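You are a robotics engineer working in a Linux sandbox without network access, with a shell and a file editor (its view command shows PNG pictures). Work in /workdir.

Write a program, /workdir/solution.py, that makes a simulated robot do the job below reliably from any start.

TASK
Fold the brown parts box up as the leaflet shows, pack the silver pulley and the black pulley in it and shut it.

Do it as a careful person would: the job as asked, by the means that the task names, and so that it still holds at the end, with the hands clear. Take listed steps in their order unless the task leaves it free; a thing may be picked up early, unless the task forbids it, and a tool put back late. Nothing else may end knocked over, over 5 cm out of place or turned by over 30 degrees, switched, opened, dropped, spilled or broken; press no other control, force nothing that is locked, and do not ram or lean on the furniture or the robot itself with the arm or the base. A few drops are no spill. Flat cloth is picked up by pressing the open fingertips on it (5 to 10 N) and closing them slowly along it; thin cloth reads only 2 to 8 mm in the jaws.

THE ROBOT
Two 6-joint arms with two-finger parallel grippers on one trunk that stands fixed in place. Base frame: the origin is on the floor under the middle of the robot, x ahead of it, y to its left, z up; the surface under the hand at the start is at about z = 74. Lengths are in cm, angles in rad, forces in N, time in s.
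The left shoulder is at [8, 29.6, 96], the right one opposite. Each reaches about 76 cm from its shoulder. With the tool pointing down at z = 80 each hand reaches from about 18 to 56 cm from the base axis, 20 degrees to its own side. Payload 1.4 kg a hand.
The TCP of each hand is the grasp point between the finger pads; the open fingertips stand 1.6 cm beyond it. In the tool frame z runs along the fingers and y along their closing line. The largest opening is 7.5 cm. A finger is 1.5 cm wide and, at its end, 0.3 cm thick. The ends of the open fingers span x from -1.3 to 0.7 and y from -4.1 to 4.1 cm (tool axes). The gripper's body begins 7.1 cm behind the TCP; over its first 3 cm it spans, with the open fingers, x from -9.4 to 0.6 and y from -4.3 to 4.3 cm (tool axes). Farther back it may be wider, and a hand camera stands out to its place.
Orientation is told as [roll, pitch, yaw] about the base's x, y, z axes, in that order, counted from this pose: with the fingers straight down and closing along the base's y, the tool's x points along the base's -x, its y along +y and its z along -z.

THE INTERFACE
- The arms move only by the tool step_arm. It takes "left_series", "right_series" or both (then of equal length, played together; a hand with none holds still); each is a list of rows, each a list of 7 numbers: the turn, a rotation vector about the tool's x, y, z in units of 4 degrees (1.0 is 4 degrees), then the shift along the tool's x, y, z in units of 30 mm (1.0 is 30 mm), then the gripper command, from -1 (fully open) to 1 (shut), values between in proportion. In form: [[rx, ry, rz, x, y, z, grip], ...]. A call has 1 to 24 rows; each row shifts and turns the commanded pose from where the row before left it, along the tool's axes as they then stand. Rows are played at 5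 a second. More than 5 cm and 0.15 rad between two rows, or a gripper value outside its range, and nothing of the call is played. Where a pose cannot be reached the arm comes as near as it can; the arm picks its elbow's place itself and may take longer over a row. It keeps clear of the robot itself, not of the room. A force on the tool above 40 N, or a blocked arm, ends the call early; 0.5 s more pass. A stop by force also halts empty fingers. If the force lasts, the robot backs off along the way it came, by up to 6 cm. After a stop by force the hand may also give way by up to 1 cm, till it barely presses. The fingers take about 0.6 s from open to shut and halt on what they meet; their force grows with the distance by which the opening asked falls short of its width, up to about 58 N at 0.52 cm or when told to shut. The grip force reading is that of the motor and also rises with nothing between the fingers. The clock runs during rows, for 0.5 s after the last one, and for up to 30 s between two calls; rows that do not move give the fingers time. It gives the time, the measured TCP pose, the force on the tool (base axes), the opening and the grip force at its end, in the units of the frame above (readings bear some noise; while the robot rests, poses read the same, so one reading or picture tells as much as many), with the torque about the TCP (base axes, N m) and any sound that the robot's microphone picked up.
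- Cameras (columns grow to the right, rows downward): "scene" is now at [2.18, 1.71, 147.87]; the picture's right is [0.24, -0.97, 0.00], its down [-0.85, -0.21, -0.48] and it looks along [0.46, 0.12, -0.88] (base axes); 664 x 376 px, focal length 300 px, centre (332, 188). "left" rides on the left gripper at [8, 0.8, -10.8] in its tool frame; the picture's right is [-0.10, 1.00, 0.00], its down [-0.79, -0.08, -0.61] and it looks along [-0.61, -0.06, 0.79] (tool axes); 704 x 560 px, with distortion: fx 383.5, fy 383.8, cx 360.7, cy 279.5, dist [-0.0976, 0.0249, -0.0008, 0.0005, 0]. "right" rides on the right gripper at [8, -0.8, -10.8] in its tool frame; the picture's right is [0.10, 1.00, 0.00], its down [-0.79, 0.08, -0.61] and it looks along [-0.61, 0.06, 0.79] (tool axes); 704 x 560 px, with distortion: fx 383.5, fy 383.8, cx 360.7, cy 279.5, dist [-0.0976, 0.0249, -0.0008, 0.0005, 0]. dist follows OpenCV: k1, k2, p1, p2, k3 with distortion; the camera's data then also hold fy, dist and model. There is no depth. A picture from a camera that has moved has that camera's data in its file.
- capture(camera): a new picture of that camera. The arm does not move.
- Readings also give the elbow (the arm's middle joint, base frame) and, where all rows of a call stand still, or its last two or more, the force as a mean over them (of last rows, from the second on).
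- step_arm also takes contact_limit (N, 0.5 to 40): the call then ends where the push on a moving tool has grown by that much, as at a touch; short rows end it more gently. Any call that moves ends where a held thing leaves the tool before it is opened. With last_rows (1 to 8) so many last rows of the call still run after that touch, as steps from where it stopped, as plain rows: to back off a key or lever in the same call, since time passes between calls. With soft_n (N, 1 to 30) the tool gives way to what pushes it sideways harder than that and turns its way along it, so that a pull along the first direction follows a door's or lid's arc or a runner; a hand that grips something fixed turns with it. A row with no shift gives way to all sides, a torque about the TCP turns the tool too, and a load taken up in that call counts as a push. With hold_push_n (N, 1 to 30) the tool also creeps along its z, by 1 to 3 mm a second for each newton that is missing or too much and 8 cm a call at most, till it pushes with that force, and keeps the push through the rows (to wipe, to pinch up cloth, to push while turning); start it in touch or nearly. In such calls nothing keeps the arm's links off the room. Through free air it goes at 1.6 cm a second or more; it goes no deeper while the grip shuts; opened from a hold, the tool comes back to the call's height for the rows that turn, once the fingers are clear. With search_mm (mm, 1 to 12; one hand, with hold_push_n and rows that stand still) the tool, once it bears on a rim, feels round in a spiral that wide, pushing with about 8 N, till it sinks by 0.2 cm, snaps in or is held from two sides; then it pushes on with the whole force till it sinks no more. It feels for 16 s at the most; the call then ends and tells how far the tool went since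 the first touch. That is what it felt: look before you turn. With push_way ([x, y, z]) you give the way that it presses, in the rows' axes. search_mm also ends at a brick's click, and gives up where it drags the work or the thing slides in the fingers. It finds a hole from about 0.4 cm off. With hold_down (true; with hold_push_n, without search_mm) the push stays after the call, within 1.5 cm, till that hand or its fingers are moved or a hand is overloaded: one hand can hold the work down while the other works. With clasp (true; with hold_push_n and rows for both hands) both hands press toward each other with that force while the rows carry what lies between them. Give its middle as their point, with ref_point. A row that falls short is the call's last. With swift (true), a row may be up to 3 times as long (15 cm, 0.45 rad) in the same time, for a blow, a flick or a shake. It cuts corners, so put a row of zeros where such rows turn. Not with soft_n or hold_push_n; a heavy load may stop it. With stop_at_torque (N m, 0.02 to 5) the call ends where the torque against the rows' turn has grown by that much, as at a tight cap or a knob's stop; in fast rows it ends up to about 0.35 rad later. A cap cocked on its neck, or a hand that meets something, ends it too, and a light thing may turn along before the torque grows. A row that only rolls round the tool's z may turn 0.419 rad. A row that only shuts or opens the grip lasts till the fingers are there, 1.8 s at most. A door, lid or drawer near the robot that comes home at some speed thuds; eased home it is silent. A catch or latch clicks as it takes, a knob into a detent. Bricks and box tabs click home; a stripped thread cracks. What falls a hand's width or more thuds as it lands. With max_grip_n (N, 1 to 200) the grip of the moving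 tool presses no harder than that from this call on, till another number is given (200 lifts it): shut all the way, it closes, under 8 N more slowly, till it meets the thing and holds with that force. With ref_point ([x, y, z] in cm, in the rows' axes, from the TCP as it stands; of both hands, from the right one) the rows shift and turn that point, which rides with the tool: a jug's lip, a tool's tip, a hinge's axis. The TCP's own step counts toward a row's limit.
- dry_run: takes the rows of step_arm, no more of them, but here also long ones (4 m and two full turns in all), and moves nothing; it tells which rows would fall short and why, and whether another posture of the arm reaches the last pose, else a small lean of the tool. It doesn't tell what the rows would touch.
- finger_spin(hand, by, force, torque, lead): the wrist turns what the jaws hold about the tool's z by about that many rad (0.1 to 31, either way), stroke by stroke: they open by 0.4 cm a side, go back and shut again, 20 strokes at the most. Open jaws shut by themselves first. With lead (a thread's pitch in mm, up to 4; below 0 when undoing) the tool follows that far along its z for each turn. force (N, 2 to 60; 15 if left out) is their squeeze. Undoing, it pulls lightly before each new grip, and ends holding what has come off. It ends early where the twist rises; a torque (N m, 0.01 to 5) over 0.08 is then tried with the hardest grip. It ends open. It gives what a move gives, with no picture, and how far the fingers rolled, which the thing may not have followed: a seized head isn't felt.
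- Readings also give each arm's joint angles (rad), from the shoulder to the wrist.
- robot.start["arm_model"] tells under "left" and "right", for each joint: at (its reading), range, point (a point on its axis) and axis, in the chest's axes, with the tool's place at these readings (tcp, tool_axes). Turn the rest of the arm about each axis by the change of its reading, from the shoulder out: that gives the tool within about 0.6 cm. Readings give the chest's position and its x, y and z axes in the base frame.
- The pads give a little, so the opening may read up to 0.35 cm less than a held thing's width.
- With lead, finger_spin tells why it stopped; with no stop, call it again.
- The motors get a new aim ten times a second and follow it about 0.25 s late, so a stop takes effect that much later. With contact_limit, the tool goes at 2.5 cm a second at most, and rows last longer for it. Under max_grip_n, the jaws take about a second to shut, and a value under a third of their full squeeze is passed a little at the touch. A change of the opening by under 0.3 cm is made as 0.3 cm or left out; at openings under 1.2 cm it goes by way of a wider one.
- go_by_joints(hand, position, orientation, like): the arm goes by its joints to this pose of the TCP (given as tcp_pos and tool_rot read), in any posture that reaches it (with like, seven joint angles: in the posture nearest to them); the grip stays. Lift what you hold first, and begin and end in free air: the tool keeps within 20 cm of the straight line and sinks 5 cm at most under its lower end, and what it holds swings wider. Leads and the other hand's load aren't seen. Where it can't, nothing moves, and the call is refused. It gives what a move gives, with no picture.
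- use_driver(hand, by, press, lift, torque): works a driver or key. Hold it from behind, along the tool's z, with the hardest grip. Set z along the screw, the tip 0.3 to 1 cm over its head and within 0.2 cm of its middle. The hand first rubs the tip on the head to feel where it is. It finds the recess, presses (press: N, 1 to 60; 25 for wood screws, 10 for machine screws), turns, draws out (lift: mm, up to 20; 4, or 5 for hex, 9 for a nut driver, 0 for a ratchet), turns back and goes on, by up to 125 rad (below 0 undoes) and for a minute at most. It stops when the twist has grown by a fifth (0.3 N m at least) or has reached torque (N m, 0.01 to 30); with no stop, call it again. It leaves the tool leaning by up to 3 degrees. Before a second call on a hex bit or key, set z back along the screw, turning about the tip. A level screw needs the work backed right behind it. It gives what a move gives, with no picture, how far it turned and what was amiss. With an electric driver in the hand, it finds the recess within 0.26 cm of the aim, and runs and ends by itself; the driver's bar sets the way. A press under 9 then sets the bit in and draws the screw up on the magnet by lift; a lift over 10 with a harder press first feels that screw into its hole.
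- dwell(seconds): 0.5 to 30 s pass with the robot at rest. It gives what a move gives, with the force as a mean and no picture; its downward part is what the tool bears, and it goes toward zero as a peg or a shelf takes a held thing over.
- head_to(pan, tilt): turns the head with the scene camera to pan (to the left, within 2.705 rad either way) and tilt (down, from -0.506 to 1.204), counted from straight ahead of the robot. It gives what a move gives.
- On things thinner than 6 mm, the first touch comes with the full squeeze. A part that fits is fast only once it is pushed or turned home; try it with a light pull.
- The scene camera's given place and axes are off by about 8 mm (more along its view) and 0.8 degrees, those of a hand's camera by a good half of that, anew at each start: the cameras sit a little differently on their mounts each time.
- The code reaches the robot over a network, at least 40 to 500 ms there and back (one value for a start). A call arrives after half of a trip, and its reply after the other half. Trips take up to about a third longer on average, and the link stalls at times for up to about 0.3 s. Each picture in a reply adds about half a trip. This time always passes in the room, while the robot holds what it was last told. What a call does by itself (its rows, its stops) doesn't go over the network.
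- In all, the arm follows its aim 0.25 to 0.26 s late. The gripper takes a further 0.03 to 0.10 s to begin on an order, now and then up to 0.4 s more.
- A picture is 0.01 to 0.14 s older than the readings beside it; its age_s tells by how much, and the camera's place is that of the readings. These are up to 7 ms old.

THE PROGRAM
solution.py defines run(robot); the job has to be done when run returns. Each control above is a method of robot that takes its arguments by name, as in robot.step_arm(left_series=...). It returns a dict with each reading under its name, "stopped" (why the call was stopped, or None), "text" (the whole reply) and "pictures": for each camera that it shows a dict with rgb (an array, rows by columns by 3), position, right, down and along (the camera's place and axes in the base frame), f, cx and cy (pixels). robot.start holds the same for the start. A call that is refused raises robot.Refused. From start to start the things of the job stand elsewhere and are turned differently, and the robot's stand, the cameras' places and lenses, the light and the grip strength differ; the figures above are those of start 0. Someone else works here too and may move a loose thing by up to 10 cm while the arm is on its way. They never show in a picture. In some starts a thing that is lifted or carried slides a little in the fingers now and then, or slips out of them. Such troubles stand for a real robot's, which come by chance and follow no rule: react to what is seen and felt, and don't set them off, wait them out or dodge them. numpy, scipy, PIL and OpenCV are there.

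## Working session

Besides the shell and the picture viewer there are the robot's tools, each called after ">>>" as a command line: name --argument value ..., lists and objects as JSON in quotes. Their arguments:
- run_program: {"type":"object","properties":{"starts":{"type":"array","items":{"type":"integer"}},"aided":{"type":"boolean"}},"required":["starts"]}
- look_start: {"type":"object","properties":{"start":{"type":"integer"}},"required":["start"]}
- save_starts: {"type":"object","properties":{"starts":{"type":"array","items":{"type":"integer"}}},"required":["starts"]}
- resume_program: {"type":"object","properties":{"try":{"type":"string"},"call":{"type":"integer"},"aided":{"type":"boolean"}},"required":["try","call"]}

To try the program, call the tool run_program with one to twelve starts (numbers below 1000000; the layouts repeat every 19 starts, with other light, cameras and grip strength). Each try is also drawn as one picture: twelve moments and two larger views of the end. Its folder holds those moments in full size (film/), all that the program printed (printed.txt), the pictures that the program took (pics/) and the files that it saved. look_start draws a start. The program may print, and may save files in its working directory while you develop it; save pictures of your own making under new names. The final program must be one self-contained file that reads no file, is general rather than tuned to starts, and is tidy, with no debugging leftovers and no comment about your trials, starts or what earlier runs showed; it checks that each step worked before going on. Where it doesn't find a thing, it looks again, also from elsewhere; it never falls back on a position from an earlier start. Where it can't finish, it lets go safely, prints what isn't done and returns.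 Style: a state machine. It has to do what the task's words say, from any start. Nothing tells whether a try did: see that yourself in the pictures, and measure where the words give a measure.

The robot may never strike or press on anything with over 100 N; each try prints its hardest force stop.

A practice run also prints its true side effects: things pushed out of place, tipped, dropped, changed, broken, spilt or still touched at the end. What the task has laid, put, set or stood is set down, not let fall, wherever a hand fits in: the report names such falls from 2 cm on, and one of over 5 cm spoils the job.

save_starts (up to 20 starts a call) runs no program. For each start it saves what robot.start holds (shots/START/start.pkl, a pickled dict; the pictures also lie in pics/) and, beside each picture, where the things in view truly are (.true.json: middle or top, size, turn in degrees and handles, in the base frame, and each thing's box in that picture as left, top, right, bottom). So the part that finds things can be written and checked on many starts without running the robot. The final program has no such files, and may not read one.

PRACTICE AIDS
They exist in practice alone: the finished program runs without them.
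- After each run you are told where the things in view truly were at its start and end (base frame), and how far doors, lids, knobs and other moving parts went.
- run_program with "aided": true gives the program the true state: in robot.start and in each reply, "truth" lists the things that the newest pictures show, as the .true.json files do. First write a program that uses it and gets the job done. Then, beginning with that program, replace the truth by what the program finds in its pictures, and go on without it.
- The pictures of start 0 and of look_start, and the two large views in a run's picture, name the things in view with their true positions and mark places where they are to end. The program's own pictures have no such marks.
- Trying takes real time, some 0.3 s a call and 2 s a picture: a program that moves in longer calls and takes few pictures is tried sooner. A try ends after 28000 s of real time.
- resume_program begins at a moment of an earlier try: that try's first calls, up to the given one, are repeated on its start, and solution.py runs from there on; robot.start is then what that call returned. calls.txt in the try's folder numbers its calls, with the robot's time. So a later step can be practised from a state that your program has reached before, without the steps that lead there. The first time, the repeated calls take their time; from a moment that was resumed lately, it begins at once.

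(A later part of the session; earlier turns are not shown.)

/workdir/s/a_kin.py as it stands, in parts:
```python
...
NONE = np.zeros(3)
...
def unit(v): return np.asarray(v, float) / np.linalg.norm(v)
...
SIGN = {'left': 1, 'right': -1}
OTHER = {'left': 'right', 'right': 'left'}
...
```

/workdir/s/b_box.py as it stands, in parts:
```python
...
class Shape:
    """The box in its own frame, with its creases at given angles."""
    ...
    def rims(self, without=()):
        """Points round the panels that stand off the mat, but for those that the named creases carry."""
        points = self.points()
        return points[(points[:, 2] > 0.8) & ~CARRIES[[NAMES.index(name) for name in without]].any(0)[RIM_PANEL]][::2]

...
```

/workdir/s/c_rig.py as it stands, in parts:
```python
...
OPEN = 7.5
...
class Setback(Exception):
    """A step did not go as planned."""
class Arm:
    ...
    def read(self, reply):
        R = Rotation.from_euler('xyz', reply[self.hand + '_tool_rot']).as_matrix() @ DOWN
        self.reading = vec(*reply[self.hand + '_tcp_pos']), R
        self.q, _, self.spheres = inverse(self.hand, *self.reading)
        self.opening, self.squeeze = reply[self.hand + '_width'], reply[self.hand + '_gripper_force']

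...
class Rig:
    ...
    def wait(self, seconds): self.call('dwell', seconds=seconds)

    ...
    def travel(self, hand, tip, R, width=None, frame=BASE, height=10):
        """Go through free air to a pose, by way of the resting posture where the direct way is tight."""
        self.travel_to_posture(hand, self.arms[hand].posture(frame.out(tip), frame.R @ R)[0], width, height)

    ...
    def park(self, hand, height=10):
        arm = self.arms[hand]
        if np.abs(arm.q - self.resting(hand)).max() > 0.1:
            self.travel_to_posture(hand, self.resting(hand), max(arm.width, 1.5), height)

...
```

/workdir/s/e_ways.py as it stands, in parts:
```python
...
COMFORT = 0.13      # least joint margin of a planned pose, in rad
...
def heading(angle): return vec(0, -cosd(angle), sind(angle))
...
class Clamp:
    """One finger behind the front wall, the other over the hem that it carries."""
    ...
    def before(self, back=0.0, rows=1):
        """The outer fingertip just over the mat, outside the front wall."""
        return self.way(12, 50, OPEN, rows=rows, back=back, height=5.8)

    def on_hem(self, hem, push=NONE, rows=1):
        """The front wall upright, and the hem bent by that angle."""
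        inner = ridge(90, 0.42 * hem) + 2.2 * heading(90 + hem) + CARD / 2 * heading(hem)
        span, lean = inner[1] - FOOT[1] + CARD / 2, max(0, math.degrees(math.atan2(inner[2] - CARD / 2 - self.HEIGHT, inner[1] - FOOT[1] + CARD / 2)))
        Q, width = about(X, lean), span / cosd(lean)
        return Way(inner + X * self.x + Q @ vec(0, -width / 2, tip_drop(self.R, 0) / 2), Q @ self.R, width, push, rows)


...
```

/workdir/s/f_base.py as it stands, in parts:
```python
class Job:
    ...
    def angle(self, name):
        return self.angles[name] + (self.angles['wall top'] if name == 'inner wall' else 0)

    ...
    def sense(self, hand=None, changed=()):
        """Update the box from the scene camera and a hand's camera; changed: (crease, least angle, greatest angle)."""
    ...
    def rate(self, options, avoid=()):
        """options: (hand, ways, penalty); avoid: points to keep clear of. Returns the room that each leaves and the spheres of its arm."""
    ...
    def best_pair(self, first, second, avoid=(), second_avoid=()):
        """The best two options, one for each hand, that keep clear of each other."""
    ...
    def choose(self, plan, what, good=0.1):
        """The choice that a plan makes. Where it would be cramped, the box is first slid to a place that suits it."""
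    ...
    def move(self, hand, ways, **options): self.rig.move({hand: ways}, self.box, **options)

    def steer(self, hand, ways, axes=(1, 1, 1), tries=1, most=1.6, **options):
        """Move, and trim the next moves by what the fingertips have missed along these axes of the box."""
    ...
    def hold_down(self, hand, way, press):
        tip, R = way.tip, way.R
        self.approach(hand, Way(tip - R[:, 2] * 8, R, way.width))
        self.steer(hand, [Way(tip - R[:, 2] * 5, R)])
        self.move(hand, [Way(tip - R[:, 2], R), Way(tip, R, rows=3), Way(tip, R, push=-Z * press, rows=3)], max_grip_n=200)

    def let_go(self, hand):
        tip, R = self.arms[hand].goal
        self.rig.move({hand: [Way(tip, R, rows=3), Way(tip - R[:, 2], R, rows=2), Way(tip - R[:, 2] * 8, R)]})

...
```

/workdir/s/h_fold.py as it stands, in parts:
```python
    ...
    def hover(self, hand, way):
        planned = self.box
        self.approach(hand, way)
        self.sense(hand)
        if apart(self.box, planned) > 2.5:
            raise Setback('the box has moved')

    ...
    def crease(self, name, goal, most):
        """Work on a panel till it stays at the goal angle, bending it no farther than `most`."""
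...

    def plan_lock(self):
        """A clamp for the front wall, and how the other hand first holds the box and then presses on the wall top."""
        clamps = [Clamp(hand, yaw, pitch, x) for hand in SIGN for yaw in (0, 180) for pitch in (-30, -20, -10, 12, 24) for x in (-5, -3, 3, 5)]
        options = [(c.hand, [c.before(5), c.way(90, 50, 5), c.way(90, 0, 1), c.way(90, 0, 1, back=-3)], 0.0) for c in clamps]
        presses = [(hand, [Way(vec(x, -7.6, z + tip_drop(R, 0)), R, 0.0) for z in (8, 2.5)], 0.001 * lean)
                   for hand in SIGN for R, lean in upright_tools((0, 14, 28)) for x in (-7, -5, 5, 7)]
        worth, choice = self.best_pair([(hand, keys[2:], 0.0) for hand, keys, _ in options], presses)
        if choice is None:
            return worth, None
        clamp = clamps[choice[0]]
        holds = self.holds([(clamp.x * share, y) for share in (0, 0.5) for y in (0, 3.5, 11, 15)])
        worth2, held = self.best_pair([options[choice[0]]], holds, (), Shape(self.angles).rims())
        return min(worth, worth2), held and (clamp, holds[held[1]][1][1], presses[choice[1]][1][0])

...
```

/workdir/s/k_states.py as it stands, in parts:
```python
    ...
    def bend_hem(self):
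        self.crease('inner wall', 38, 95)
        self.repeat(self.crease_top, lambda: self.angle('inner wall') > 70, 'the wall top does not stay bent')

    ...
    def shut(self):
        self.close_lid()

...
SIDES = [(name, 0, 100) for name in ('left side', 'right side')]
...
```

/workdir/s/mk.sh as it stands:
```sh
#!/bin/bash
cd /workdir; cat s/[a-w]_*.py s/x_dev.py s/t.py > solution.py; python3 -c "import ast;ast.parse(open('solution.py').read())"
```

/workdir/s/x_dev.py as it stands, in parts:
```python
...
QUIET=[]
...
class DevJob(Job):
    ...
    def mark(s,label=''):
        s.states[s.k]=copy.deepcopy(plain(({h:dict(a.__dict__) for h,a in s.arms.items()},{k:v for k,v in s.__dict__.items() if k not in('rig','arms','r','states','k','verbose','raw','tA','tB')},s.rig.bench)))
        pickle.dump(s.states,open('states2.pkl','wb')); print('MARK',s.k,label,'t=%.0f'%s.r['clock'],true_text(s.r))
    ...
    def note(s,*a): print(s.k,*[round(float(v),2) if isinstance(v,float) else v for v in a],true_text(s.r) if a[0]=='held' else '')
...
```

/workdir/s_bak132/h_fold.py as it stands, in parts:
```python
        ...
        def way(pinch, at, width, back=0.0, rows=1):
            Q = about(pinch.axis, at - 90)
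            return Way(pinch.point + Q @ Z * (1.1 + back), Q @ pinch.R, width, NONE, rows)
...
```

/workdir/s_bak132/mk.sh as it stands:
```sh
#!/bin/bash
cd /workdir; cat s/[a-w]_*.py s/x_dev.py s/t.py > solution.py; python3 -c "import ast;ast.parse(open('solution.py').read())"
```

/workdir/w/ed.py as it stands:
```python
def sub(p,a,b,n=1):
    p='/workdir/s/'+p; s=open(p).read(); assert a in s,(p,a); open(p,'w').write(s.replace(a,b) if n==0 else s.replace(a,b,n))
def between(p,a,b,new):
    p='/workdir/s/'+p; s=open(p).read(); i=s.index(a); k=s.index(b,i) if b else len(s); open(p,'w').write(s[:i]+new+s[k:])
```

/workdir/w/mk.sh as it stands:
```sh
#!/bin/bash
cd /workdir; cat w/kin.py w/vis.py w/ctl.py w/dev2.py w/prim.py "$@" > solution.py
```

```bash
cd /workdir; ls runs | grep -E "^(099|100|101|102)"; W=170 w/lg 101 | tail -32; grep -n "def lock" -A32 s_bak108/h_fold.py | cut -c1-200 | tail -26
```

```text
099_start6
100_start6
101_start6
102_start6
== /workdir/runs/101_start6
  495 l to [ 7.  -7.3  4.4] err [-0.57  0.22 -1.27] [ 1.5  1.1 -0.4] w0.0 g44.6 FW=90 WT=81 IW=99 B(41.2,9.5,74.2,-3.0,0)
MARK 495 pressed FW=90 WT=81 IW=99 B(41.2,9.5,74.2,-3.0,0)
  496 l to [ 7.  -7.3  4.4] err [-0.58  0.21 -1.31] [ 1.6  1.1 -0.4] w0.0 g43.7 FW=90 WT=84 IW=97 B(41.2,9.5,74.2,-4.0,0)
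  498 r to [-4.   -7.84  2.2 ] err [-0.46 -0.09 -0.15] [0.2 0.1 0. ] w2.9 g0.0 FW=89 WT=82 IW=96 B(41.2,9.5,74.2,-4.0,0)
MARK 500 end FW=89 WT=82 IW=96 B(41.2,9.5,74.2,-4.0,0)grep: /workdir/runs/101_start6/log.txt: No such file or directory
grep: s_bak108/h_fold.py: No such file or directory
```

```bash
cd /workdir; tail -42 runs/101_start6/printed.txt | cut -c1-170; ls s_bak108; grep -n "def lock" -A30 s_bak108/*.py | cut -d- -f3- | cut -c1-200
```

```text
  478 r to [-4.   -7.    3.24] err [0.07 0.11 0.  ] [ 0.8 -0.4  0.2] w2.7 g2.0 FW=91 WT=50 IW=70 B(41.2,9.5,74.1,-3.0,0)
  479 r to [-4.   -7.11  3.  ] err [ 0.07  0.12 -0.02] [ 1.1 -0.1  0.2] w2.4 g2.4 FW=91 WT=56 IW=79 B(41.2,9.5,74.1,-3.0,0)
  480 r to [-4.   -7.27  2.78] err [ 0.07  0.17 -0.01] [ 1.4 -0.1  0. ] w2.1 g3.2 FW=91 WT=62 IW=85 B(41.2,9.5,74.1,-3.0,0)
  481 r to [-4.   -7.5   2.45] err [0.09 0.2  0.33] [ 0.7  0.1 -0.1] w1.7 g4.2 FW=91 WT=64 IW=94 B(41.2,9.5,74.1,-3.0,0)
   NOTE 482 stopped in row 3 (right hand): the held thing left the tool; the commanded pose is now the measured one
  482 r to [-4.   -7.77  2.23] err [ 0.18 -0.26  0.56] [-0.5 -0.6 -0.5] w1.1 g3.8 FW=90 WT=68 IW=108 B(41.2,9.4,74.2,-3.0,0)
  485 r to [-4.   -7.84  2.2 ] err [ 0.06 -0.06  0.38] [ 0.4 -0.8 -0.3] w0.9 g12.5 FW=90 WT=69 IW=111 B(41.2,9.5,74.1,-3.0,0)
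  486 r to [-4.   -7.84  2.2 ] err [ 0.04 -0.06  0.37] [ 0.4 -0.8 -0.2] w0.9 g11.5 FW=90 WT=69 IW=111 B(41.2,9.5,74.2,-3.0,0)
MARK 486 clamped FW=90 WT=69 IW=111 B(41.2,9.5,74.2,-3.0,0)
[-0.5   0.76 -0.41] [ 0.   -0.47 -0.88]
11.06689760670926
7.4214342297088605
7.102049623624901
  488 l to [ 7.  -7.3  5.5] err [-0.09  0.11  0.23] [-0.3 -0.3 -0.2] w0.0 g44.3 FW=90 WT=69 IW=111 B(41.2,9.5,74.1,-3.0,0)
  489 l to [ 7.  -7.3  5.5] err [-0.08  0.06 -0.01] [-0.2 -0.1 -0.3] w0.0 g44.4 FW=90 WT=69 IW=111 B(41.2,9.5,74.1,-3.0,0)
MARK 489 over FW=90 WT=69 IW=111 B(41.2,9.5,74.1,-3.0,0)
  490 l to [ 7.  -7.3  4.4] err [-0.22  0.07 -0.41] [ 0.5  0.6 -0.3] w0.0 g45.0 FW=90 WT=69 IW=111 B(41.2,9.5,74.1,-3.0,0)
  491 l to [ 7.  -7.3  4.4] err [-0.26  0.11 -0.54] [ 0.7  0.7 -0.2] w0.0 g44.1 FW=90 WT=69 IW=111 B(41.2,9.5,74.2,-3.0,0)
  492 l to [ 7.  -7.3  4.4] err [-0.3   0.16 -0.68] [ 1.   0.6 -0.2] w0.0 g44.4 FW=90 WT=72 IW=108 B(41.2,9.5,74.2,-3.0,0)
  493 l to [ 7.  -7.3  4.4] err [-0.32  0.16 -0.9 ] [ 1.2  0.7 -0.2] w0.0 g44.6 FW=90 WT=80 IW=100 B(41.2,9.5,74.2,-3.0,0)
   NOTE 494 heard: click, click
  494 l to [ 7.  -7.3  4.4] err [-0.41  0.15 -1.02] [ 1.4  0.9 -0.5] w0.0 g44.2 FW=90 WT=80 IW=100 B(41.2,9.5,74.2,-3.0,0)
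  495 l to [ 7.  -7.3  4.4] err [-0.57  0.22 -1.27] [ 1.5  1.1 -0.4] w0.0 g44.6 FW=90 WT=81 IW=99 B(41.2,9.5,74.2,-3.0,0)
MARK 495 pressed FW=90 WT=81 IW=99 B(41.2,9.5,74.2,-3.0,0)
  496 l to [ 7.  -7.3  4.4] err [-0.58  0.21 -1.31] [ 1.6  1.1 -0.4] w0.0 g43.7 FW=90 WT=84 IW=97 B(41.2,9.5,74.2,-4.0,0)
  498 r to [-4.   -7.84  2.2 ] err [-0.46 -0.09 -0.15] [0.2 0.1 0. ] w2.9 g0.0 FW=89 WT=82 IW=96 B(41.2,9.5,74.2,-4.0,0)
MARK 500 end FW=89 WT=82 IW=96 B(41.2,9.5,74.2,-4.0,0)
a_kin.py
b_box.py
c_rig.py
d_eye.py
e_job.py
mk.sh
t.py
x_dev.py
s_bak108/e_job.py:501:    def lock(self):
        """Stand the front wall up and roll the hem down over the ears with one hand. The other holds the box down
        meanwhile, and then presses on the wall top till the tabs click into their slots."""
        wall, hem = self.angles['front wall'], self.angle('inner wall')
        clamps = [Clamp(hand, yaw, pitch, x) for hand in SIGN for yaw in (0, 180) for pitch in (-30, -20, -10, 12, 24) for x in (-6, -4, 4, 6)]
        options = [(c.hand, [c.way(wall - 15, 50, OPEN, back=6), c.way(90, 50, 5), c.way(90, 0, 1), c.way(90, 0, 1, back=-3)], 0.0) for c in clamps]
        presses = [(hand, [Way(vec(x * share, y, z + tip_drop(R, 0)), R, 0.0) for share, y, z in ((0.6, 1, 7.3), (0.6, 1, CARD), (1, -7.5, 6.5), (1, -7.5, 2.5))], 0.001 * lean)
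                   for hand in SIGN for R, lean in upright_tools((0, 14, 28)) for x in (-7, -5, 5, 7)]
        i, j = self.choose(lambda: self.best_pair(options, presses), 'the front wall', 0.1)
        clamp, hand, (presser, (_, hold, over, _), _) = clamps[i], clamps[i].hand, presses[j]
        self.note('clamp', hand, clamp.x, clamp.R[:, 0], hold.tip, hold.R[:, 0], hold.R[:, 2])
        self.rig.park(hand)
        self.hold_down(presser, hold, 20)
        self.hover(hand, clamp.way(wall - 15, 50, OPEN, back=6))
        self.steer(hand, [clamp.way(wall - 15, 50, OPEN, rows=6)], max_grip_n=200)
        for stage in np.array_split(np.linspace(wall, 92, 12), 4):
            self.steer(hand, [clamp.way(a, 50, OPEN, heading(a + 90) * 6 * (a - wall) / (92 - wall)) for a in stage])
        self.steer(hand, [clamp.on_hem(hem - 30, Y * 6, 8)])
        self.mark('upright')
        for stage in np.array_split(np.linspace(hem, 176, 15), 5):
            self.steer(hand, [clamp.on_hem(a, Y * 5 - Z * np.interp(a, (hem, hem + 30, 180), (0, 4, 2))) for a in stage], axes=(1, 0.3, 0.6), max_grip_n=15)
        shut = clamp.on_hem(180, Y * 2 - Z * 5, 6)._replace(width=0)
        self.steer(hand, [shut], axes=(1, 1, 0))
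        self.mark('clamped')
        self.let_go(presser)
        self.steer(presser, [over, over._replace(tip=over.tip - Z * 1.3, rows=3)], tries=2, max_grip_n=200)
        top = over._replace(tip=over.tip - Z * 2.5)
        for force in (8, 18, 25, 29):
            self.move(presser, [top._replace(push=-unit(Z - top.R[:, 2] * [0.4, 0.4, 0]) * force, rows=5)])
        self.rig.wait(4)
        self.mark('pressed')
```

```bash
cd /workdir; python3 - <<'E'
exec(open('/workdir/w/ed.py').read())
s=open('/workdir/s/h_fold.py').read()
s=s[:s.index("    def lock(self):")]+'''    def raise_front(self, clamp):
        hand = clamp.hand
        self.hover(hand, clamp.before(5))
        self.steer(hand, [clamp.before(1.5, 4)], max_grip_n=200)
        self.steer(hand, [clamp.before(0, 3)])
        self.move(hand, [clamp.way(25, 50, OPEN, rows=5, height=3)])
        for stage in np.array_split(np.linspace(35, 100, 15), 5):
            self.steer(hand, [clamp.way(a, max(0, 80 - a), OPEN, heading(a + 90) * min(4, (a - 25) / 5)) for a in stage])
        self.steer(hand, [clamp.way(100, lean, OPEN, Y * 6, height=2.9) for lean in (10, 20, 30, 40, 45)])
        self.steer(hand, [clamp.on_hem(self.angle('inner wall') - 30, Y * 6, 8)])

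    def roll_hem(self, clamp):
        """Close the jaws on the front wall and the hem. Where the tabs catch on the floor, the inner finger draws them up."""
        hand, arm, hem = clamp.hand, self.arms[clamp.hand], self.angle('inner wall')
        for stage in np.array_split(np.linspace(hem, 176, 15), 5):
            self.steer(hand, [clamp.on_hem(a, Y * 4 - Z * np.interp(a, (hem, hem + 25, 155), (0, 3, 0))) for a in stage], axes=(1, 0.3, 0.6), max_grip_n=15)
            if arm.opening > arm.width + 1.2:
                raise Setback('the hem does not go over the ears')
        for lean, squeeze in ((0, 15), (8, 25), (16, 40)):
            self.move(hand, [clamp.way(90, lean, 1, Y * 2 + Z * lean / 5, 6)._replace(width=0)], max_grip_n=squeeze)
            if arm.opening < 1.15:
                break
        else:
            raise Setback('the inner wall does not come up to the ears')
        self.steer(hand, [clamp.way(90, 0, 1, Y * 2 - Z * 4, 6)._replace(width=0)], axes=(1, 1, 0), max_grip_n=12)

    def press_hem(self, presser, over):
        self.rig.travel(presser, over.tip, over.R, 0.0, self.box, 8)
        self.steer(presser, [over._replace(tip=over.tip - Z * 2.6, rows=5)], tries=2, max_grip_n=200)
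        top = over._replace(tip=over.tip - Z * 4)
        for force in (8, 18, 25, 29):
            self.move(presser, [top._replace(push=-unit(Z - top.R[:, 2] * [0.4, 0.4, 0]) * force, rows=5)])
        self.rig.wait(4)
        self.move(presser, [top._replace(rows=5), over])

    def lock(self):
        """Stand the front wall up and roll the hem down over the ears with one hand. The other holds the box down
        meanwhile, and then presses on the wall top till the tabs click into their slots."""
        clamp, hold, over = self.choose(self.plan_lock, 'the front wall', 0.08)
        hand, presser, arm, clicks = clamp.hand, OTHER[clamp.hand], self.arms[clamp.hand], self.rig.clicks
        self.note('clamp', hand, clamp.x, clamp.R[:, 0], hold.tip, hold.R[:, 0], over.tip, over.R[:, 2])
        self.rig.park(hand)
        self.hold_down(presser, hold, 22)
        self.raise_front(clamp)
        self.mark('upright')
        self.roll_hem(clamp)
        self.mark('clamped')
        self.let_go(presser)
        self.press_hem(presser, over)
        self.mark('pressed')
        self.move(hand, [clamp.way(90, 0, 1)._replace(width=arm.opening + 2)], max_grip_n=200)
        self.move(hand, [clamp.way(90, 0, arm.opening + 1, back=7)])
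        self.angles.update(dict.fromkeys(('front wall', 'wall top', 'inner wall', 'left front ear', 'right front ear', 'left side', 'right side'), 90))
        self.rig.park(presser)
        self.sense(hand, SIDES if self.rig.clicks >= clicks + 2 else SIDES + [('front wall', 10, 100), ('inner wall', 20, 100), ('wall top', 20, 100)])
'''
open('/workdir/s/h_fold.py','w').write(s)
E
cat > s/t.py <<'E'
def run(robot):
    j=DevJob(robot,'147_start7',535); j.verbose=True
    QUIET.extend('LS RS LBE RBE'.split())
    c=[c for c in (Clamp('right',y,p,-5) for y in (0,180) for p in (-30,)) if c.R[0,0]<0][0]
    j.roll_hem(c); j.mark('clamped')
    j.let_go('left')
    j.move('right',[c.way(90,0,1,Y*2,6)._replace(width=2.2)],max_grip_n=200)
    j.rig.wait(3); j.mark('released')
E
sh s/mk.sh
```

```text
(no output)
```

>>> resume_program --try "147_start7" --call 535 --aided true

```text
start 7: the program crashed; ended at 1341 s after 8 calls; force stops 0; side effects: pk box is still touched; pk box front is still touched; pk box inner is still touched; pk box lid is still touched; picture: runs/148_start7/film.png
truly, at the start (base frame, cm): brown parts box middle [42.1, 16.7, 74.1], turned 5.0 degrees; silver pulley middle [63.1, -7.9, 75.3], turned -171.0 degrees; brown parts box inside top [42.1, 16.8, 74.3], turned 5.0 degrees; black pulley middle [42.4, -9.2, 75.3], turned -85.0 degrees; brown parts box left back ear middle [30.3, 25.7, 74.1], turned to 0.0 degrees (shut 90.0, open 0.0); brown parts box left side middle [31.1, 15.7, 74.1], turned to 0.0 degrees (shut 90.0, open 0.0); brown parts box back wall middle [41.3, 26.8, 74.1], turned to -0.0 degrees (shut 90.0, open 0.0); brown parts box left lid wing middle [30.3, 35.7, 74.1], turned to 0.0 degrees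 (shut 90.0, open 0.0); brown parts box lid middle [40.5, 36.3, 74.1], turned to 0.0 degrees (shut 90.0, open 0.0); brown parts box left front ear middle [32.0, 5.5, 74.1], turned to 0.0 degrees (shut 90.0, open 0.0); brown parts box front wall middle [43.0, 6.6, 74.1], turned to -0.0 degrees (shut 90.0, open 0.0); brown parts box right back ear middle [52.3, 27.6, 74.1], turned to 0.0 degrees (shut 90.0, open 0.0); brown parts box wall top middle [43.2, 4.3, 74.1], turned to 0.0 degrees (shut 90.0, open 0.0); brown parts box right side middle [53.2, 17.6, 74.1], turned to 0.0 degrees (shut 90.0, open 0.0); brown parts box inner wall middle [43.4, 2.1, 74.1], turned to 0.0 degrees (shut 90.0, open 0.0); brown parts box right lid wing middle [50.6, 37.4, 74.1], turned to 0.0 degrees (shut 90.0, open 0.0)
truly, at the end (base frame, cm): brown parts box middle [42.7, 10.7, 74.1], turned -1.0 degrees; silver pulley middle [48.7, -24.8, 75.3], turned 176.0 degrees; brown parts box inside top [42.7, 10.9, 74.3], turned -1.0 degrees; black pulley middle [36.5, -24.9, 75.3], turned -84.0 degrees; brown parts box back wall middle [42.9, 20.8, 74.1], turned to -0.0 degrees (shut 90.0, open 0.0); brown parts box left front ear middle [35.7, 3.0, 76.1], turned to 89.4 degrees (shut 90.0, open 0.0); brown parts box wall top middle [42.5, 2.7, 78.2], turned to 63.5 degrees (shut 90.0, open 0.0); brown parts box inner wall middle [42.5, 3.6, 76.5], turned to 100.9 degrees (shut 90.0, open 0.0); brown parts box front wall middle [42.5, 2.5, 76.1], turned to 88.1 degrees (shut 90.0, open 0.0); brown parts box left back ear middle [35.9, 18.8, 76.1], turned to 88.6 degrees (shut 90.0, open 0.0); brown parts box right back ear middle [49.8, 18.4, 76.1], turned to 88.9 degrees (shut 90.0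, open 0.0); brown parts box left side middle [33.5, 10.9, 76.1], turned to 88.9 degrees (shut 90.0, open 0.0); brown parts box lid middle [43.2, 30.4, 74.1], turned to 0.0 degrees (shut 90.0, open 0.0); brown parts box right front ear middle [49.2, 2.7, 76.1], turned to 89.4 degrees (shut 90.0, open 0.0); brown parts box left lid wing middle [33.0, 30.9, 74.2], turned to 0.1 degrees (shut 90.0, open 0.0); brown parts box right lid wing middle [53.3, 30.4, 74.2], turned to 0.1 degrees (shut 90.0, open 0.0)
truly, parts that move: brown parts box left back ear turns from 90 (shut) to 0 (open) degrees: 0 at the start, 0 to 88.6 on the way, 88.6 at the end; brown parts box left side turns from 90 (shut) to 0 (open) degrees: 0 at the start, 0 to 89 on the way, 88.9 at the end; brown parts box back wall turns from 90 (shut) to 0 (open) degrees: -0 at the start, -0 to -0 on the way, -0 at the end; brown parts box left lid wing turns from 90 (shut) to 0 (open) degrees: 0 at the start, 0 to 0.1 on the way, 0.1 at the end; brown parts box lid turns from 90 (shut) to 0 (open) degrees: 0 at the start, 0 to 0.1 on the way, 0 at the end; brown parts box left front ear turns from 90 (shut) to 0 (open) degrees: 0 at the start, 0 to 99.7 on the way, 89.4 at the end; brown parts box front wall turns from 90 (shut) to 0 (open) degrees: -0 at the start, -0.1 to 90.6 on the way, 88.1 at the end; brown parts box right back ear turns from 90 (shut) to 0 (open) degrees: 0 at the start, 0 to 89.1 on the way, 88.9 at the end
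Traceback (most recent call last):
  File "solution.py", line 1831, in run
    j.roll_hem(c); j.mark('clamped')
    ~~~~~~~~~~^^^
  File "solution.py", line 1490, in roll_hem
    raise Setback('the inner wall does not come up to the ears')
<run_path>.Setback: the inner wall does not come up to the ears
```

```bash
cd /workdir; W=170 w/lg 148 | head -110
```

```text
== /workdir/runs/148_start7
  536 r to [-5.   -7.    3.55] err [-0.35  0.29 -0.17] [ 2.4 -1.6 -0.1] w3.0/3.2 g1.5 F [ 1. -5.  1.] LFE=90 RFE=91 FW=91 WT=66 IW=47 B(42.7,10.7,74.1,-1.0,0)
  537 r to [-5.   -7.06  3.21] err [-0.39  0.39 -0.16] [ 2.8 -0.7  0.3] w2.7/2.7 g1.5 F [-0. -4.  3.] LFE=90 RFE=91 FW=90 WT=74 IW=52 B(42.7,10.7,74.1,-1.0,0)
  538 r to [-5.   -7.2   2.91] err [-0.29  0.42 -0.18] [ 2.9 -0.3  0.7] w2.2/2.2 g1.8 F [-3. -6.  3.] LFE=90 RFE=91 FW=91 WT=84 IW=59 B(42.7,10.7,74.1,-1.0,0)
  539 r to [-5.   -7.45  2.52] err [-0.21  0.45  0.14] [ 2.5 -0.   0.6] w1.8/1.7 g4.5 F [-1. -4.  3.] LFE=90 RFE=91 FW=91 WT=88 IW=66 B(42.7,10.7,74.1,-1.0,0)
  540 r to [-5.   -7.77  2.23] err [-0.15  0.62  0.4 ] [ 2.3 -0.2  0.5] w1.6/1.1 g15.6 F [-2. -1.  5.] LFE=90 RFE=91 FW=90 WT=88 IW=70 B(42.7,10.7,74.1,-1.0,0)
  541 r to [-5.   -7.81  2.83] err [-0.04  0.38 -0.22] [ 2.7 -0.2  0.4] w1.6/0.0 g13.7 F [-2. -3.  4.] LFE=90 RFE=91 FW=89 WT=89 IW=70 B(42.7,10.7,74.1,-1.0,0)
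  542 r to [-5.   -7.84  2.89] err [ 0.02  0.23 -0.15] [ 1.7 -0.3  0.7] w1.2/0.0 g22.4 F [-1.  1.  2.] LFE=89 RFE=89 FW=88 WT=75 IW=94 B(42.7,10.7,74.1,-1.0,0)
  543 r to [-5.   -7.88  2.96] err [ 0.05  0.22 -0.08] [ 1.2 -0.7  0.5] w1.4/0.0 g38.3 F [-2.  1.  1.] LFE=89 RFE=89 FW=88 WT=64 IW=101 B(42.7,10.7,74.1,-1.0,0)
    j.roll_hem(c); j.mark('clamped')
    ~~~~~~~~~~^^^
  File "solution.py", line 1490, in roll_hem
    raise Setback('the inner wall does not come up to the ears')
<run_path>.Setback: the inner wall does not come up to the ears
```

```bash
cd /workdir; python3 - <<'E'
exec(open('/workdir/w/ed.py').read())
between('h_fold.py',"        for lean, squeeze in ((0, 15)","        self.steer(hand, [clamp.way(90, 0, 1, Y * 2 - Z * 4",'''        for lean, squeeze in ((0, 15), (9, 26), (15, 36)):
            self.move(hand, [clamp.shut(lean, Y * 2 + Z * lean / 5), clamp.shut(0, Y * 2)], max_grip_n=squeeze)
            if arm.opening < 1.15:
                break
        else:
            raise Setback('the inner wall does not come up to the ears')
''')
sub('h_fold.py',"[clamp.way(90, 0, 1, Y * 2 - Z * 4, 6)._replace(width=0)]","[clamp.shut(0, Y * 2 - Z * 4)]")
sub('h_fold.py',"[clamp.way(90, 0, 1)._replace(width=arm.opening + 2)]","[clamp.shut()._replace(width=arm.opening + 2)]")
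sub('e_ways.py',"    def on_hem(self","    def shut(self, lean=0, push=NONE): return self.way(90, lean, 1, push, 5, height=2.1)._replace(width=0)\n\n    def on_hem(self")
E
cat > s/t.py <<'E'
def run(robot):
    j=DevJob(robot,'147_start7',535); j.verbose=True
    QUIET.extend('LS RS LBE RBE'.split())
    c=[c for c in (Clamp('right',y,p,-5) for y in (0,180) for p in (-30,)) if c.R[0,0]<0][0]
    j.roll_hem(c); j.mark('clamped')
    j.let_go('left')
    j.move('right',[c.shut(0,Y*2-Z*20)],max_grip_n=12)
    j.move('right',[c.shut(-10,Y*2-Z*25)],max_grip_n=25)
    j.move('right',[c.shut(-18,Y*2-Z*25)],max_grip_n=25)
    j.move('right',[c.shut(0,Y*2-Z*25)],max_grip_n=25)
    j.move('right',[c.shut(0,Y*2)._replace(width=2.2)],max_grip_n=200)
    j.rig.wait(3); j.mark('released')
E
sh s/mk.sh
```

```text
(no output)
```

>>> resume_program --try "147_start7" --call 535 --aided true

```text
start 7: the program crashed; ended at 1356 s after 14 calls; force stops 0; side effects: pk box front is still touched; pk box inner is still touched; picture: runs/149_start7/film.png
truly, at the start (base frame, cm): brown parts box middle [42.1, 16.7, 74.1], turned 5.0 degrees; silver pulley middle [63.1, -7.9, 75.3], turned -171.0 degrees; brown parts box inside top [42.1, 16.8, 74.3], turned 5.0 degrees; black pulley middle [42.4, -9.2, 75.3], turned -85.0 degrees; brown parts box left back ear middle [30.3, 25.7, 74.1], turned to 0.0 degrees (shut 90.0, open 0.0); brown parts box left side middle [31.1, 15.7, 74.1], turned to 0.0 degrees (shut 90.0, open 0.0); brown parts box back wall middle [41.3, 26.8, 74.1], turned to -0.0 degrees (shut 90.0, open 0.0); brown parts box left lid wing middle [30.3, 35.7, 74.1], turned to 0.0 degrees (shut 90.0, open 0.0); brown parts box lid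 middle [40.5, 36.3, 74.1], turned to 0.0 degrees (shut 90.0, open 0.0); brown parts box left front ear middle [32.0, 5.5, 74.1], turned to 0.0 degrees (shut 90.0, open 0.0); brown parts box front wall middle [43.0, 6.6, 74.1], turned to -0.0 degrees (shut 90.0, open 0.0); brown parts box right back ear middle [52.3, 27.6, 74.1], turned to 0.0 degrees (shut 90.0, open 0.0); brown parts box wall top middle [43.2, 4.3, 74.1], turned to 0.0 degrees (shut 90.0, open 0.0); brown parts box right side middle [53.2, 17.6, 74.1], turned to 0.0 degrees (shut 90.0, open 0.0); brown parts box inner wall middle [43.4, 2.1, 74.1], turned to 0.0 degrees (shut 90.0, open 0.0); brown parts box right lid wing middle [50.6, 37.4, 74.1], turned to 0.0 degrees (shut 90.0, open 0.0)
truly, at the end (base frame, cm): brown parts box middle [42.7, 10.8, 74.1], turned -1.0 degrees; silver pulley middle [48.7, -24.8, 75.3], turned 176.0 degrees; brown parts box inside top [42.7, 10.9, 74.3], turned -1.0 degrees; brown parts box left front ear middle [35.7, 3.1, 76.1], turned to 90.0 degrees (shut 90.0, open 0.0); brown parts box wall top middle [42.5, 3.0, 78.1], turned to 80.1 degrees (shut 90.0, open 0.0); brown parts box inner wall middle [42.5, 3.3, 76.2], turned to 100.4 degrees (shut 90.0, open 0.0); brown parts box front wall middle [42.5, 2.6, 76.1], turned to 90.6 degrees (shut 90.0, open 0.0); brown parts box left side middle [33.5, 11.0, 76.1], turned to 88.9 degrees (shut 90.0, open 0.0); brown parts box back wall middle [42.9, 20.9, 74.2], turned to 0.0 degrees (shut 90.0, open 0.0); brown parts box left back ear middle [35.9, 18.8, 76.1], turned to 88.6 degrees (shut 90.0, open 0.0); brown parts box right back ear middle [49.8, 18.5, 76.1], turned to 88.9 degrees (shut 90.0, open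 0.0); brown parts box right front ear middle [49.2, 2.8, 76.1], turned to 90.0 degrees (shut 90.0, open 0.0); brown parts box lid middle [43.2, 30.5, 74.2], turned to -0.0 degrees (shut 90.0, open 0.0); brown parts box right side middle [51.8, 10.6, 76.1], turned to 90.0 degrees (shut 90.0, open 0.0); brown parts box left lid wing middle [33.0, 31.0, 74.2], turned to 0.1 degrees (shut 90.0, open 0.0); brown parts box right lid wing middle [53.3, 30.5, 74.2], turned to 0.1 degrees (shut 90.0, open 0.0)
truly, parts that move: brown parts box left back ear turns from 90 (shut) to 0 (open) degrees: 0 at the start, 0 to 88.6 on the way, 88.6 at the end; brown parts box left side turns from 90 (shut) to 0 (open) degrees: 0 at the start, 0 to 88.9 on the way, 88.9 at the end; brown parts box back wall turns from 90 (shut) to 0 (open) degrees: -0 at the start, -0 to 0.1 on the way, 0 at the end; brown parts box left lid wing turns from 90 (shut) to 0 (open) degrees: 0 at the start, 0 to 0.1 on the way, 0.1 at the end; brown parts box lid turns from 90 (shut) to 0 (open) degrees: 0 at the start, 0 to 0 on the way, -0 at the end; brown parts box left front ear turns from 90 (shut) to 0 (open) degrees: 0 at the start, 0 to 91.2 on the way, 90 at the end; brown parts box front wall turns from 90 (shut) to 0 (open) degrees: -0 at the start, -0 to 90.7 on the way, 90.6 at the end; brown parts box right back ear turns from 90 (shut) to 0 (open) degrees: 0 at the start, 0 to 88.9 on the way, 88.9 at the end
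Traceback (most recent call last):
  File "solution.py", line 1838, in run
    j.move('right',[c.shut(0,Y*2-Z*25)],max_grip_n=25)
    ~~~~~~^^^^^^^^^^^^^^^^^^^^^^^^^^^^^^^^^^^^^^^^^^^^
  File "solution.py", line 1021, in move
    def move(self, hand, ways, **options): self.rig.move({hand: ways}, self.box, **options)
                                           ~~~~~~~~~~~~~^^^^^^^^^^^^^^^^^^^^^^^^^^^^^^^^^^^
  File "solution.py", line 360, in move
    self.play(tracks, **options)
    ~~~~~~~~~^^^^^^^^^^^^^^^^^^^
  File "solution.py", line 384, in play
    raise Setback(f'the move was cut short ({reply["stopped"] or "out of reach"})')
<run_path>.Setback: the move was cut short (out of reach)
```

```bash
cd /workdir; W=170 w/lg 149 | head -110
```

```text
== /workdir/runs/149_start7
  536 r to [-5.   -7.    3.55] err [-0.35  0.29 -0.17] [ 2.4 -1.6 -0.1] w3.0/3.2 g1.5 F [ 1. -5.  1.] LFE=90 RFE=91 FW=91 WT=66 IW=47 B(42.7,10.7,74.1,-1.0,0)
  537 r to [-5.   -7.06  3.21] err [-0.38  0.38 -0.17] [ 3.  -0.7  0.3] w2.7/2.7 g1.5 F [-0. -4.  3.] LFE=91 RFE=91 FW=91 WT=74 IW=52 B(42.7,10.7,74.1,-1.0,0)
  538 r to [-5.   -7.2   2.91] err [-0.26  0.39 -0.19] [ 2.6 -0.1  0.6] w2.2/2.2 g2.0 F [-2. -6.  3.] LFE=91 RFE=91 FW=91 WT=84 IW=59 B(42.7,10.7,74.1,-1.0,0)
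  539 r to [-5.   -7.45  2.52] err [-0.21  0.48  0.14] [ 2.6 -0.   0.6] w1.8/1.7 g4.6 F [ 0. -2.  3.] LFE=90 RFE=91 FW=91 WT=88 IW=67 B(42.7,10.7,74.1,-1.0,0)
  540 r to [-5.   -7.77  2.23] err [-0.13  0.61  0.37] [ 2.4 -0.1  0.5] w1.6/1.1 g16.1 F [-2. -2.  5.] LFE=90 RFE=91 FW=90 WT=88 IW=69 B(42.7,10.7,74.1,-1.0,0)
  541 r to [-5.   -7.81  2.43] err [-0.01  0.38  0.16] [ 2.7 -0.3  0.4] w1.6/0.0 g14.1 F [-3. -2.  5.] LFE=90 RFE=91 FW=90 WT=89 IW=70 B(42.7,10.7,74.1,-1.0,0)
  542 r to [-5.   -7.81  2.43] err [-0.21  0.33  0.17] [3.6 0.4 0.3] w1.2/0.0 g22.9 F [-4. -5.  6.] LFE=89 RFE=90 FW=89 WT=75 IW=94 B(42.7,10.7,74.1,-1.0,0)
  543 r to [-5.   -7.81  2.43] err [-0.17  0.25  0.17] [3.  0.3 0.8] w1.0/0.0 g34.2 F [-2. -2.  5.] LFE=90 RFE=90 FW=90 WT=70 IW=106 B(42.7,10.7,74.1,-1.0,0)
  544 r to [-5.   -7.81  2.43] err [-0.21  0.2   0.04] [2.6 0.6 0.7] w1.0/0.0 g12.7 F [-3. -3.  9.] LFE=90 RFE=90 FW=90 WT=70 IW=106 B(42.7,10.7,74.1,-1.0,0)
MARK 544 clamped t=1346 LFE=90 RFE=90 FW=90 WT=70 IW=106 B(42.7,10.7,74.1,-1.0,0)
  546 r to [-5.   -7.81  2.43] err [-0.76  0.1  -0.58] [2.3 1.8 1. ] w1.0/0.0 g13.4 F [-2. -1. 23.] LFE=90 RFE=90 FW=90 WT=70 IW=106 B(42.7,10.7,74.2,-1.0,0)
  547 r to [-5.   -7.79  2.34] err [-1.09  0.1  -1.02] [ 4.3  3.9 -0.7] w1.1/0.0 g28.5 F [-2. -4. 27.] LFE=91 RFE=91 FW=91 WT=69 IW=108 B(42.7,10.7,74.1,-1.0,0)
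   NOTE 548 heard: click, click
  548 r to [-5.   -7.78  2.26] err [-0.72  0.34 -0.62] [ 4.6  2.8 -1. ] w1.2/0.0 g26.8 F [-2. -4. 25.] LFE=90 RFE=90 FW=91 WT=80 IW=100 B(42.7,10.8,74.1,-1.0,0)
   NOTE 549 right hand out of reach, approached as far as the arm can: row 3 (row 3: the arm would meet the robot's body; short by 0.4 cm and 0.017 rad)
  549 r to [-5.   -7.81  2.43] err [-0.87 -0.04 -1.12] [-6.3  2.  -0. ] w1.0/0.0 g20.3 F [-1.  0. 27.] LFE=90 RFE=90 FW=91 WT=80 IW=100 B(42.7,10.8,74.1,-1.0,0)
    self.play(tracks, **options)
    ~~~~~~~~~^^^^^^^^^^^^^^^^^^^
  File "solution.py", line 384, in play
    raise Setback(f'the move was cut short ({reply["stopped"] or "out of reach"})')
<run_path>.Setback: the move was cut short (out of reach)
```

```bash
cd /workdir; python3 - <<'E'
exec(open('/workdir/w/ed.py').read())
between('h_fold.py',"    def plan_lock(self):","    def raise_front",'''    def plan_lock(self):
        """A clamp for the front wall, and how the other hand holds the box down."""
        clamps = [Clamp(hand, yaw, pitch, x) for hand in SIGN for yaw in (0, 180) for pitch in (-30, -20, -10, 0, 12, 24) for x in (-5, -2.5, 0, 2.5, 5)]
        pressing = self.worth(self.rate([(c.hand, [c.way(90, lean, 1, back=-4) for lean in (0, -22)], 0.0) for c in clamps])[0], 0.0)
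        options = [(c.hand, [c.before(5), c.way(90, 50, 5), c.way(90, 0, 1)], max(0, COMFORT - worth) + 0.002 * abs(c.x)) for c, worth in zip(clamps, pressing)]
        holds = self.holds([(0, y) for y in (0, 3.5, 11, 15)])
        worth, choice = self.best_pair(options, holds, (), Shape(self.angles).rims())
        return worth, choice and (clamps[choice[0]], holds[choice[1]][1][1])

''')
s=open('/workdir/s/h_fold.py').read()
s=s[:s.index("    def press_hem(self")]+'''    def press_hem(self, clamp):
        """Lean the squeezing jaws inward, so that the inner finger draws the hem down. Tells whether its tabs clicked home."""
        clicks = self.rig.clicks
        for lean, squeeze, press in ((-18, 26, 20), (-22, 34, 25), (-22, 46, 28)):
            self.move(clamp.hand, [clamp.shut(0, Y * 2 - Z * press / 2)], max_grip_n=10)
            self.move(clamp.hand, [clamp.shut(0, Y * 2 - Z * press / 2), clamp.shut(lean / 2, Y * 2 - Z * press), clamp.shut(lean, Y * 2 - Z * press)], max_grip_n=squeeze)
            if self.rig.clicks >= clicks + 2:
                return True
        return False

    def lock(self):
        """Stand the front wall up and roll the hem down over the ears, while the other hand holds the box; then press the tabs home."""
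        clamp, hold = self.choose(self.plan_lock, 'the front wall', 0.08)
        hand, holder, arm = clamp.hand, OTHER[clamp.hand], self.arms[clamp.hand]
        self.note('clamp', hand, clamp.x, clamp.R[:, 0], hold.tip, hold.R[:, 0])
        self.rig.park(hand)
        self.hold_down(holder, hold, 22)
        self.raise_front(clamp)
        self.mark('upright')
        self.roll_hem(clamp)
        self.let_go(holder)
        self.rig.park(holder)
        self.mark('clamped')
        locked = self.press_hem(clamp)
        self.move(hand, [clamp.shut(-10, -Z * 5)._replace(width=arm.opening + 2)], max_grip_n=200)
        self.move(hand, [clamp.way(90, 0, arm.opening + 0.5, rows=3), clamp.way(90, 0, arm.opening + 1, back=7)])
        self.angles.update(dict.fromkeys(('front wall', 'wall top', 'inner wall', 'left front ear', 'right front ear', 'left side', 'right side'), 90))
        self.sense(hand, [] if locked else SIDES + [('front wall', 10, 100), ('inner wall', 20, 100), ('wall top', 20, 100)])
'''
open('/workdir/s/h_fold.py','w').write(s)
sub('h_fold.py',"        self.steer(hand, [clamp.shut(0, Y * 2 - Z * 4)], axes=(1, 1, 0), max_grip_n=12)\n","")
sub('k_states.py',"self.crease('inner wall', 38, 95)","self.crease('inner wall', 38, 118)")
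E
sh s/mk.sh; cat w/off.py; cat s/j_lid.py
```

```text
OFFLINE=1
import sys,glob,pickle,time
src=''.join(open(f).read() for f in sorted(glob.glob('/workdir/s/[a-x]_*.py')))
exec(src)
def loadv(f):
    d=unplain(pickle.load(open(f,'rb'))); p=d['pic']
    cam=d['eye'] or Frame(np.array([p['right'],p['down'],p['along']]).T,p['position'])
    return View(p,cam,d['box']),d
def draw(v,angles,sc=1):
    im=cv2.resize(v.rgb,None,fx=sc,fy=sc,interpolation=cv2.INTER_CUBIC); sh=Shape(angles); e=v.edges(sh)
    if not len(e.panel): return im
    _,st,cl=v.answers(e,2 if v.close else 1)
    for p,s,c,b,g in zip(e.pixels,st.max(1),cl,e.bare,e.sign):
        col=(0,0,255) if not c else (255,0,0) if s<0.035 else (0,255,0) if b else (255,255,0) if g==1 else (0,255,255) if g<0 else (255,255,255)
        cv2.circle(im,tuple(np.round(((p+.5)*sc-.5)*16).astype(int).tolist()),int(14 if sc==1 else 20),col,-1,cv2.LINE_AA,4)
    return im
def mont(ims,cols,out='/workdir/w/a.png'):
    H=max(i.shape[0] for i in ims);W=max(i.shape[1] for i in ims); o=np.zeros((H*((len(ims)+cols-1)//cols),W*cols,3),'u1')
    for k,i in enumerate(ims): o[k//cols*H:k//cols*H+i.shape[0],k%cols*W:k%cols*W+i.shape[1]]=i
    cv2.imwrite(out,o[...,::-1])
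def ang(A): return ' '.join(f'{SHORT[k]}={A[k]:.1f}' for k in A if abs(A[k])>1.5)
def loads(f):
    d=unplain(pickle.load(open(f,'rb'))); box=d['before'][0].flat()
    return [View(r['pic'],r['eye'],box) for r in d['raw']],d
class Fake:
    class Refused(Exception): pass
    def __init__(s): s.start=pickle.load(open('/workdir/shots/6/start.pkl','rb'))
def job(run,k):
    j=DevJob(Fake(),run,k); return j
class Stop(Exception): pass
def dry(j,f,*a):
    """run a step up to its first call to the robot"""
    def stop(*a,**k): raise Stop()
    j.rig.call=stop; j.rig.park=stop; box=j.box; t=time.time()
    j.drag=lambda g: setattr(j,'box',g)
    try: getattr(j,f)(*a)
    except Stop: pass
    except Setback as e: print('SETBACK',e)
    print('  %.1fs'%(time.time()-t)); j.box=box
def table(j,f,*a,xs=(33,36,39,42,45,48),ys=(-2,2,6,10,14),yaw=0):
    print(f,a,'yaw',yaw)
    for y in ys:
        row=[]
        for x in xs:
            j.box=Frame.on_table(x,y,yaw)
            def ch(plan,what,good=0): row.append(plan()[0]); raise Stop
            j.choose=ch
            try: getattr(j,f)(*a)
            except Stop: pass
        print(y,np.array(row).round(2))
    # ---- the lid

    def lid_at(self, swing):
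        """The lid's frame when it has swung that far from the mat; the back wall stands up first."""
        back = np.clip(swing - self.angles['lid'], 0, 90)
        return Shape({**self.angles, 'back wall': back, 'lid': swing - back}).frame('lid')

    def floor_holds(self):
        """Ways to hold the box down by the front of its floor."""
        rims, spots = Shape(self.angles).rims(), ((-5, -4), (0, -4), (5, -4), (0, -3))
        return [(hand, [Way(vec(*spot, CARD + tip_drop(R, 0)) + off, R, 0.0) for off in (-8 * R[:, 2], NONE, -2 * Z)], 0.001 * lean)
                for hand in SIGN for R, lean in upright_tools((0, 14, 27)) for spot in spots], rims

    def raise_back(self):
        """Take the lid by a wing and swing it up, so that the back wall stands."""
        def way(grip, swing, width=0.0, back=0.0, rows=1, pull=0.0):
            _, side, y, lean = grip
            wing, lid = Shape(self.angles).frame(side + ' wing'), self.lid_at(swing)
            R = lid.R @ about(Y, lean * SIGN[side]) @ lid.R.T @ about(X, np.interp(swing, (0, 45, 75), (-10, -10, 12))) @ tool(-90)
            point = wing.out(vec(-SIGN[side] * (8.68 + 1.2), y, 0)) - Z * CARD / 2
            return Way(lid.out(point) - R[:, 2] * back, R, width, lid.R[:, 1] * pull, rows)
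        grips, (holds, rims) = list(product(SIGN, SIGN, (18.5, 20, 21.5), (8,))), self.floor_holds()
        options = [(g[0], [way(g, 0, 4, 7)] + [way(g, swing) for swing in (0, 50, 75)] + [way(g, 42, 4, 8)], 0.01 * (g[2] - 18.5)) for g in grips]
        i, j = self.choose(lambda: self.best_pair(options, holds, (), rims), 'the lid', 0.07)
        grip, hand, (holder, (_, hold, _), _) = grips[i], grips[i][0], holds[j]
        self.note('raise', grip, holder, hold.tip, hold.R[:, 2])
        self.rig.park(hand)
        self.hold_down(holder, hold, 16)
        self.hover(hand, way(grip, 0, 4, 7))
        self.steer(hand, [way(grip, 0, 4, rows=4)], tries=2)
        self.move(hand, [way(grip, 0, rows=7)], max_grip_n=10)
        for stage in np.array_split(np.linspace(0, 75, 16), 4):
            self.steer(hand, [way(grip, swing, pull=2) for swing in stage], axes=(0.5, 0.5, 0.5))
            self.note('held')
        self.rig.wait(15)
        self.note('held')
        self.move(hand, [way(grip, swing) for swing in np.linspace(75, 42, 7)])
        self.move(hand, [way(grip, 42, 4, rows=5), way(grip, 42, 4, 8)], max_grip_n=200)
        self.let_go(holder)
        self.sense(None, [('back wall', 0, 95), ('lid', -10, 60)])

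    def close_lid(self):
        """One hand pushes the lid over from behind and then backs the box. The other takes the lid over, bends the flap
        in with its front finger and leads it down behind the front wall, where its spring keeps the lid shut."""
        now, handover, lean = self.angles['back wall'] + self.angles['lid'], 153, 16

        def pushing(pusher, swing, off=0.0):
            _, yaw, slant, x = pusher
            R, lid = about(X, -np.interp(swing, (80, 125), (slant, 40))) @ tool(yaw), self.lid_at(swing)
            reach = (np.r_[finger_corners(R, 0), finger_corners(R, 3)] @ lid.R[:, 2]).max()
            return Way(lid.out(vec(x, np.interp(swing, (25, 100, handover), (24, 25, 19)), -CARD / 2 - reach - off)), R, 0.0)

        def backing(pusher, x, off=NONE, push=0.0, rows=1):
            R = about(X, -25) @ tool(pusher[1])
            return Way(vec(x, 8.16 + CARD / 2 - finger_corners(R, 0)[:, 1].min(), 2.4) + off, R, 0.0, -Y * push, rows)

        def guiding(guide, swing, ahead=0.0, off=0.0, roll=lean, pull=0.0, press=0.0, rows=1):
            _, yaw, pitch, x = guide
            lid, Q = self.lid_at(swing), about(X, 180 + roll)
            rear = vec(x, 27.5 - OPEN / cosd(lean) + ahead, -CARD / 2 - off - tip_drop(tool(yaw, pitch), 0))
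            return Way(lid.out(rear - Q @ Y * OPEN / 2), lid.R @ Q @ tool(yaw, pitch), OPEN, lid.R @ vec(0, -pull, press), rows)
        pushers = list(product(SIGN, range(-120, 121, 30), (45, 55), (-5, -2, 2, 5)))
        guides = list(product(SIGN, (0, 180), (-20, -10, 0, 10), (-3, 0, 3)))
        options = [(p[0], [pushing(p, handover), backing(p, 0)], 0.003 * (55 - p[2]) + 0.0003 * abs(p[1])) for p in pushers]
        whole = [(p[0], [pushing(p, now, 2)] + [pushing(p, swing) for swing in (75, 110)], 0) for p in pushers]
        second = [(g[0], [guiding(g, handover, 3, 5), guiding(g, handover, 3), guiding(g, 172), guiding(g, 180, roll=-4)], 0.002 * abs(g[2])) for g in guides]

        def plan():
            room = self.rate(whole)[0]
            return self.best_pair([(hand, ways, penalty + 0.22 - min(0.22, self.worth(r, 0))) for (hand, ways, penalty), r in zip(options, room)], second)
        i, j = self.choose(plan, 'the lid', 0.05)
        pusher, guide = pushers[i], guides[j]
        hand, other = pusher[0], guide[0]
        self.note('close', pusher, guide)
        self.rig.park(other)
        start = pushing(pusher, now, 2)
        behind = start.tip + Y * (4 * cosd(now) + 2)
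        self.approach(hand, start._replace(tip=behind + Z * 6), 22)
        self.steer(hand, [start._replace(tip=behind), start])
        for stage in np.array_split(np.linspace(now, handover, 28), 7):
            self.steer(hand, [pushing(pusher, swing) for swing in stage], axes=(0.5, 0.5, 0.5))
            self.note('held')
        self.angles.update({'back wall': 90, 'lid': handover - 90})
        self.approach(other, guiding(guide, handover, 3, 5), 18)
        self.mark('hover')
        self.steer(other, [guiding(guide, handover + 2, 3, rows=5)], tries=2)
        self.move(hand, [pushing(pusher, handover, 2), backing(pusher, guide[3], vec(0, 2, 5))])
        self.steer(hand, [backing(pusher, guide[3], Y * 1.2, rows=4), backing(pusher, guide[3], Y * 0.3, rows=3)])
        self.mark('backed')
        for ahead, pull in ((2, 0), (1.3, 2), (0.6, 4), (0, 6), (0, 7)):
            self.rig.move({hand: [backing(pusher, guide[3], push=pull, rows=3)], other: [guiding(guide, handover + 4, ahead, pull=pull, rows=3)]}, self.box)
            self.note('held')
        for swing in np.linspace(handover + 6, 172, 6):
            self.steer(other, [guiding(guide, swing, pull=7, rows=2)], axes=Z)
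            self.note('held')
        self.mark('tucked')
        self.rig.move({hand: [backing(pusher, guide[3], push=1, rows=4)], other: [guiding(guide, 173, 1.0, roll=14, rows=4)]}, self.box)
        self.note('held')
        for swing, ahead, roll, press in ((173, 1.8, 9, 0), (174, 2, 2, 0), (177, 2, -4, 2), (180, 2, -6, 6), (180, 2, -6, 14)):
            self.steer(other, [guiding(guide, swing, ahead, roll=roll, press=press, rows=4)], axes=Y)
            self.note('held')
        self.move(hand, [backing(pusher, guide[3], Y * 1.5, rows=3), backing(pusher, guide[3], vec(0, 4, 9))])
        self.rig.wait(15)
        self.mark('pressed')
        self.let_go(other)
        for _ in range(3):
            self.rig.wait(10)
            self.truth()
            self.note('held')
```

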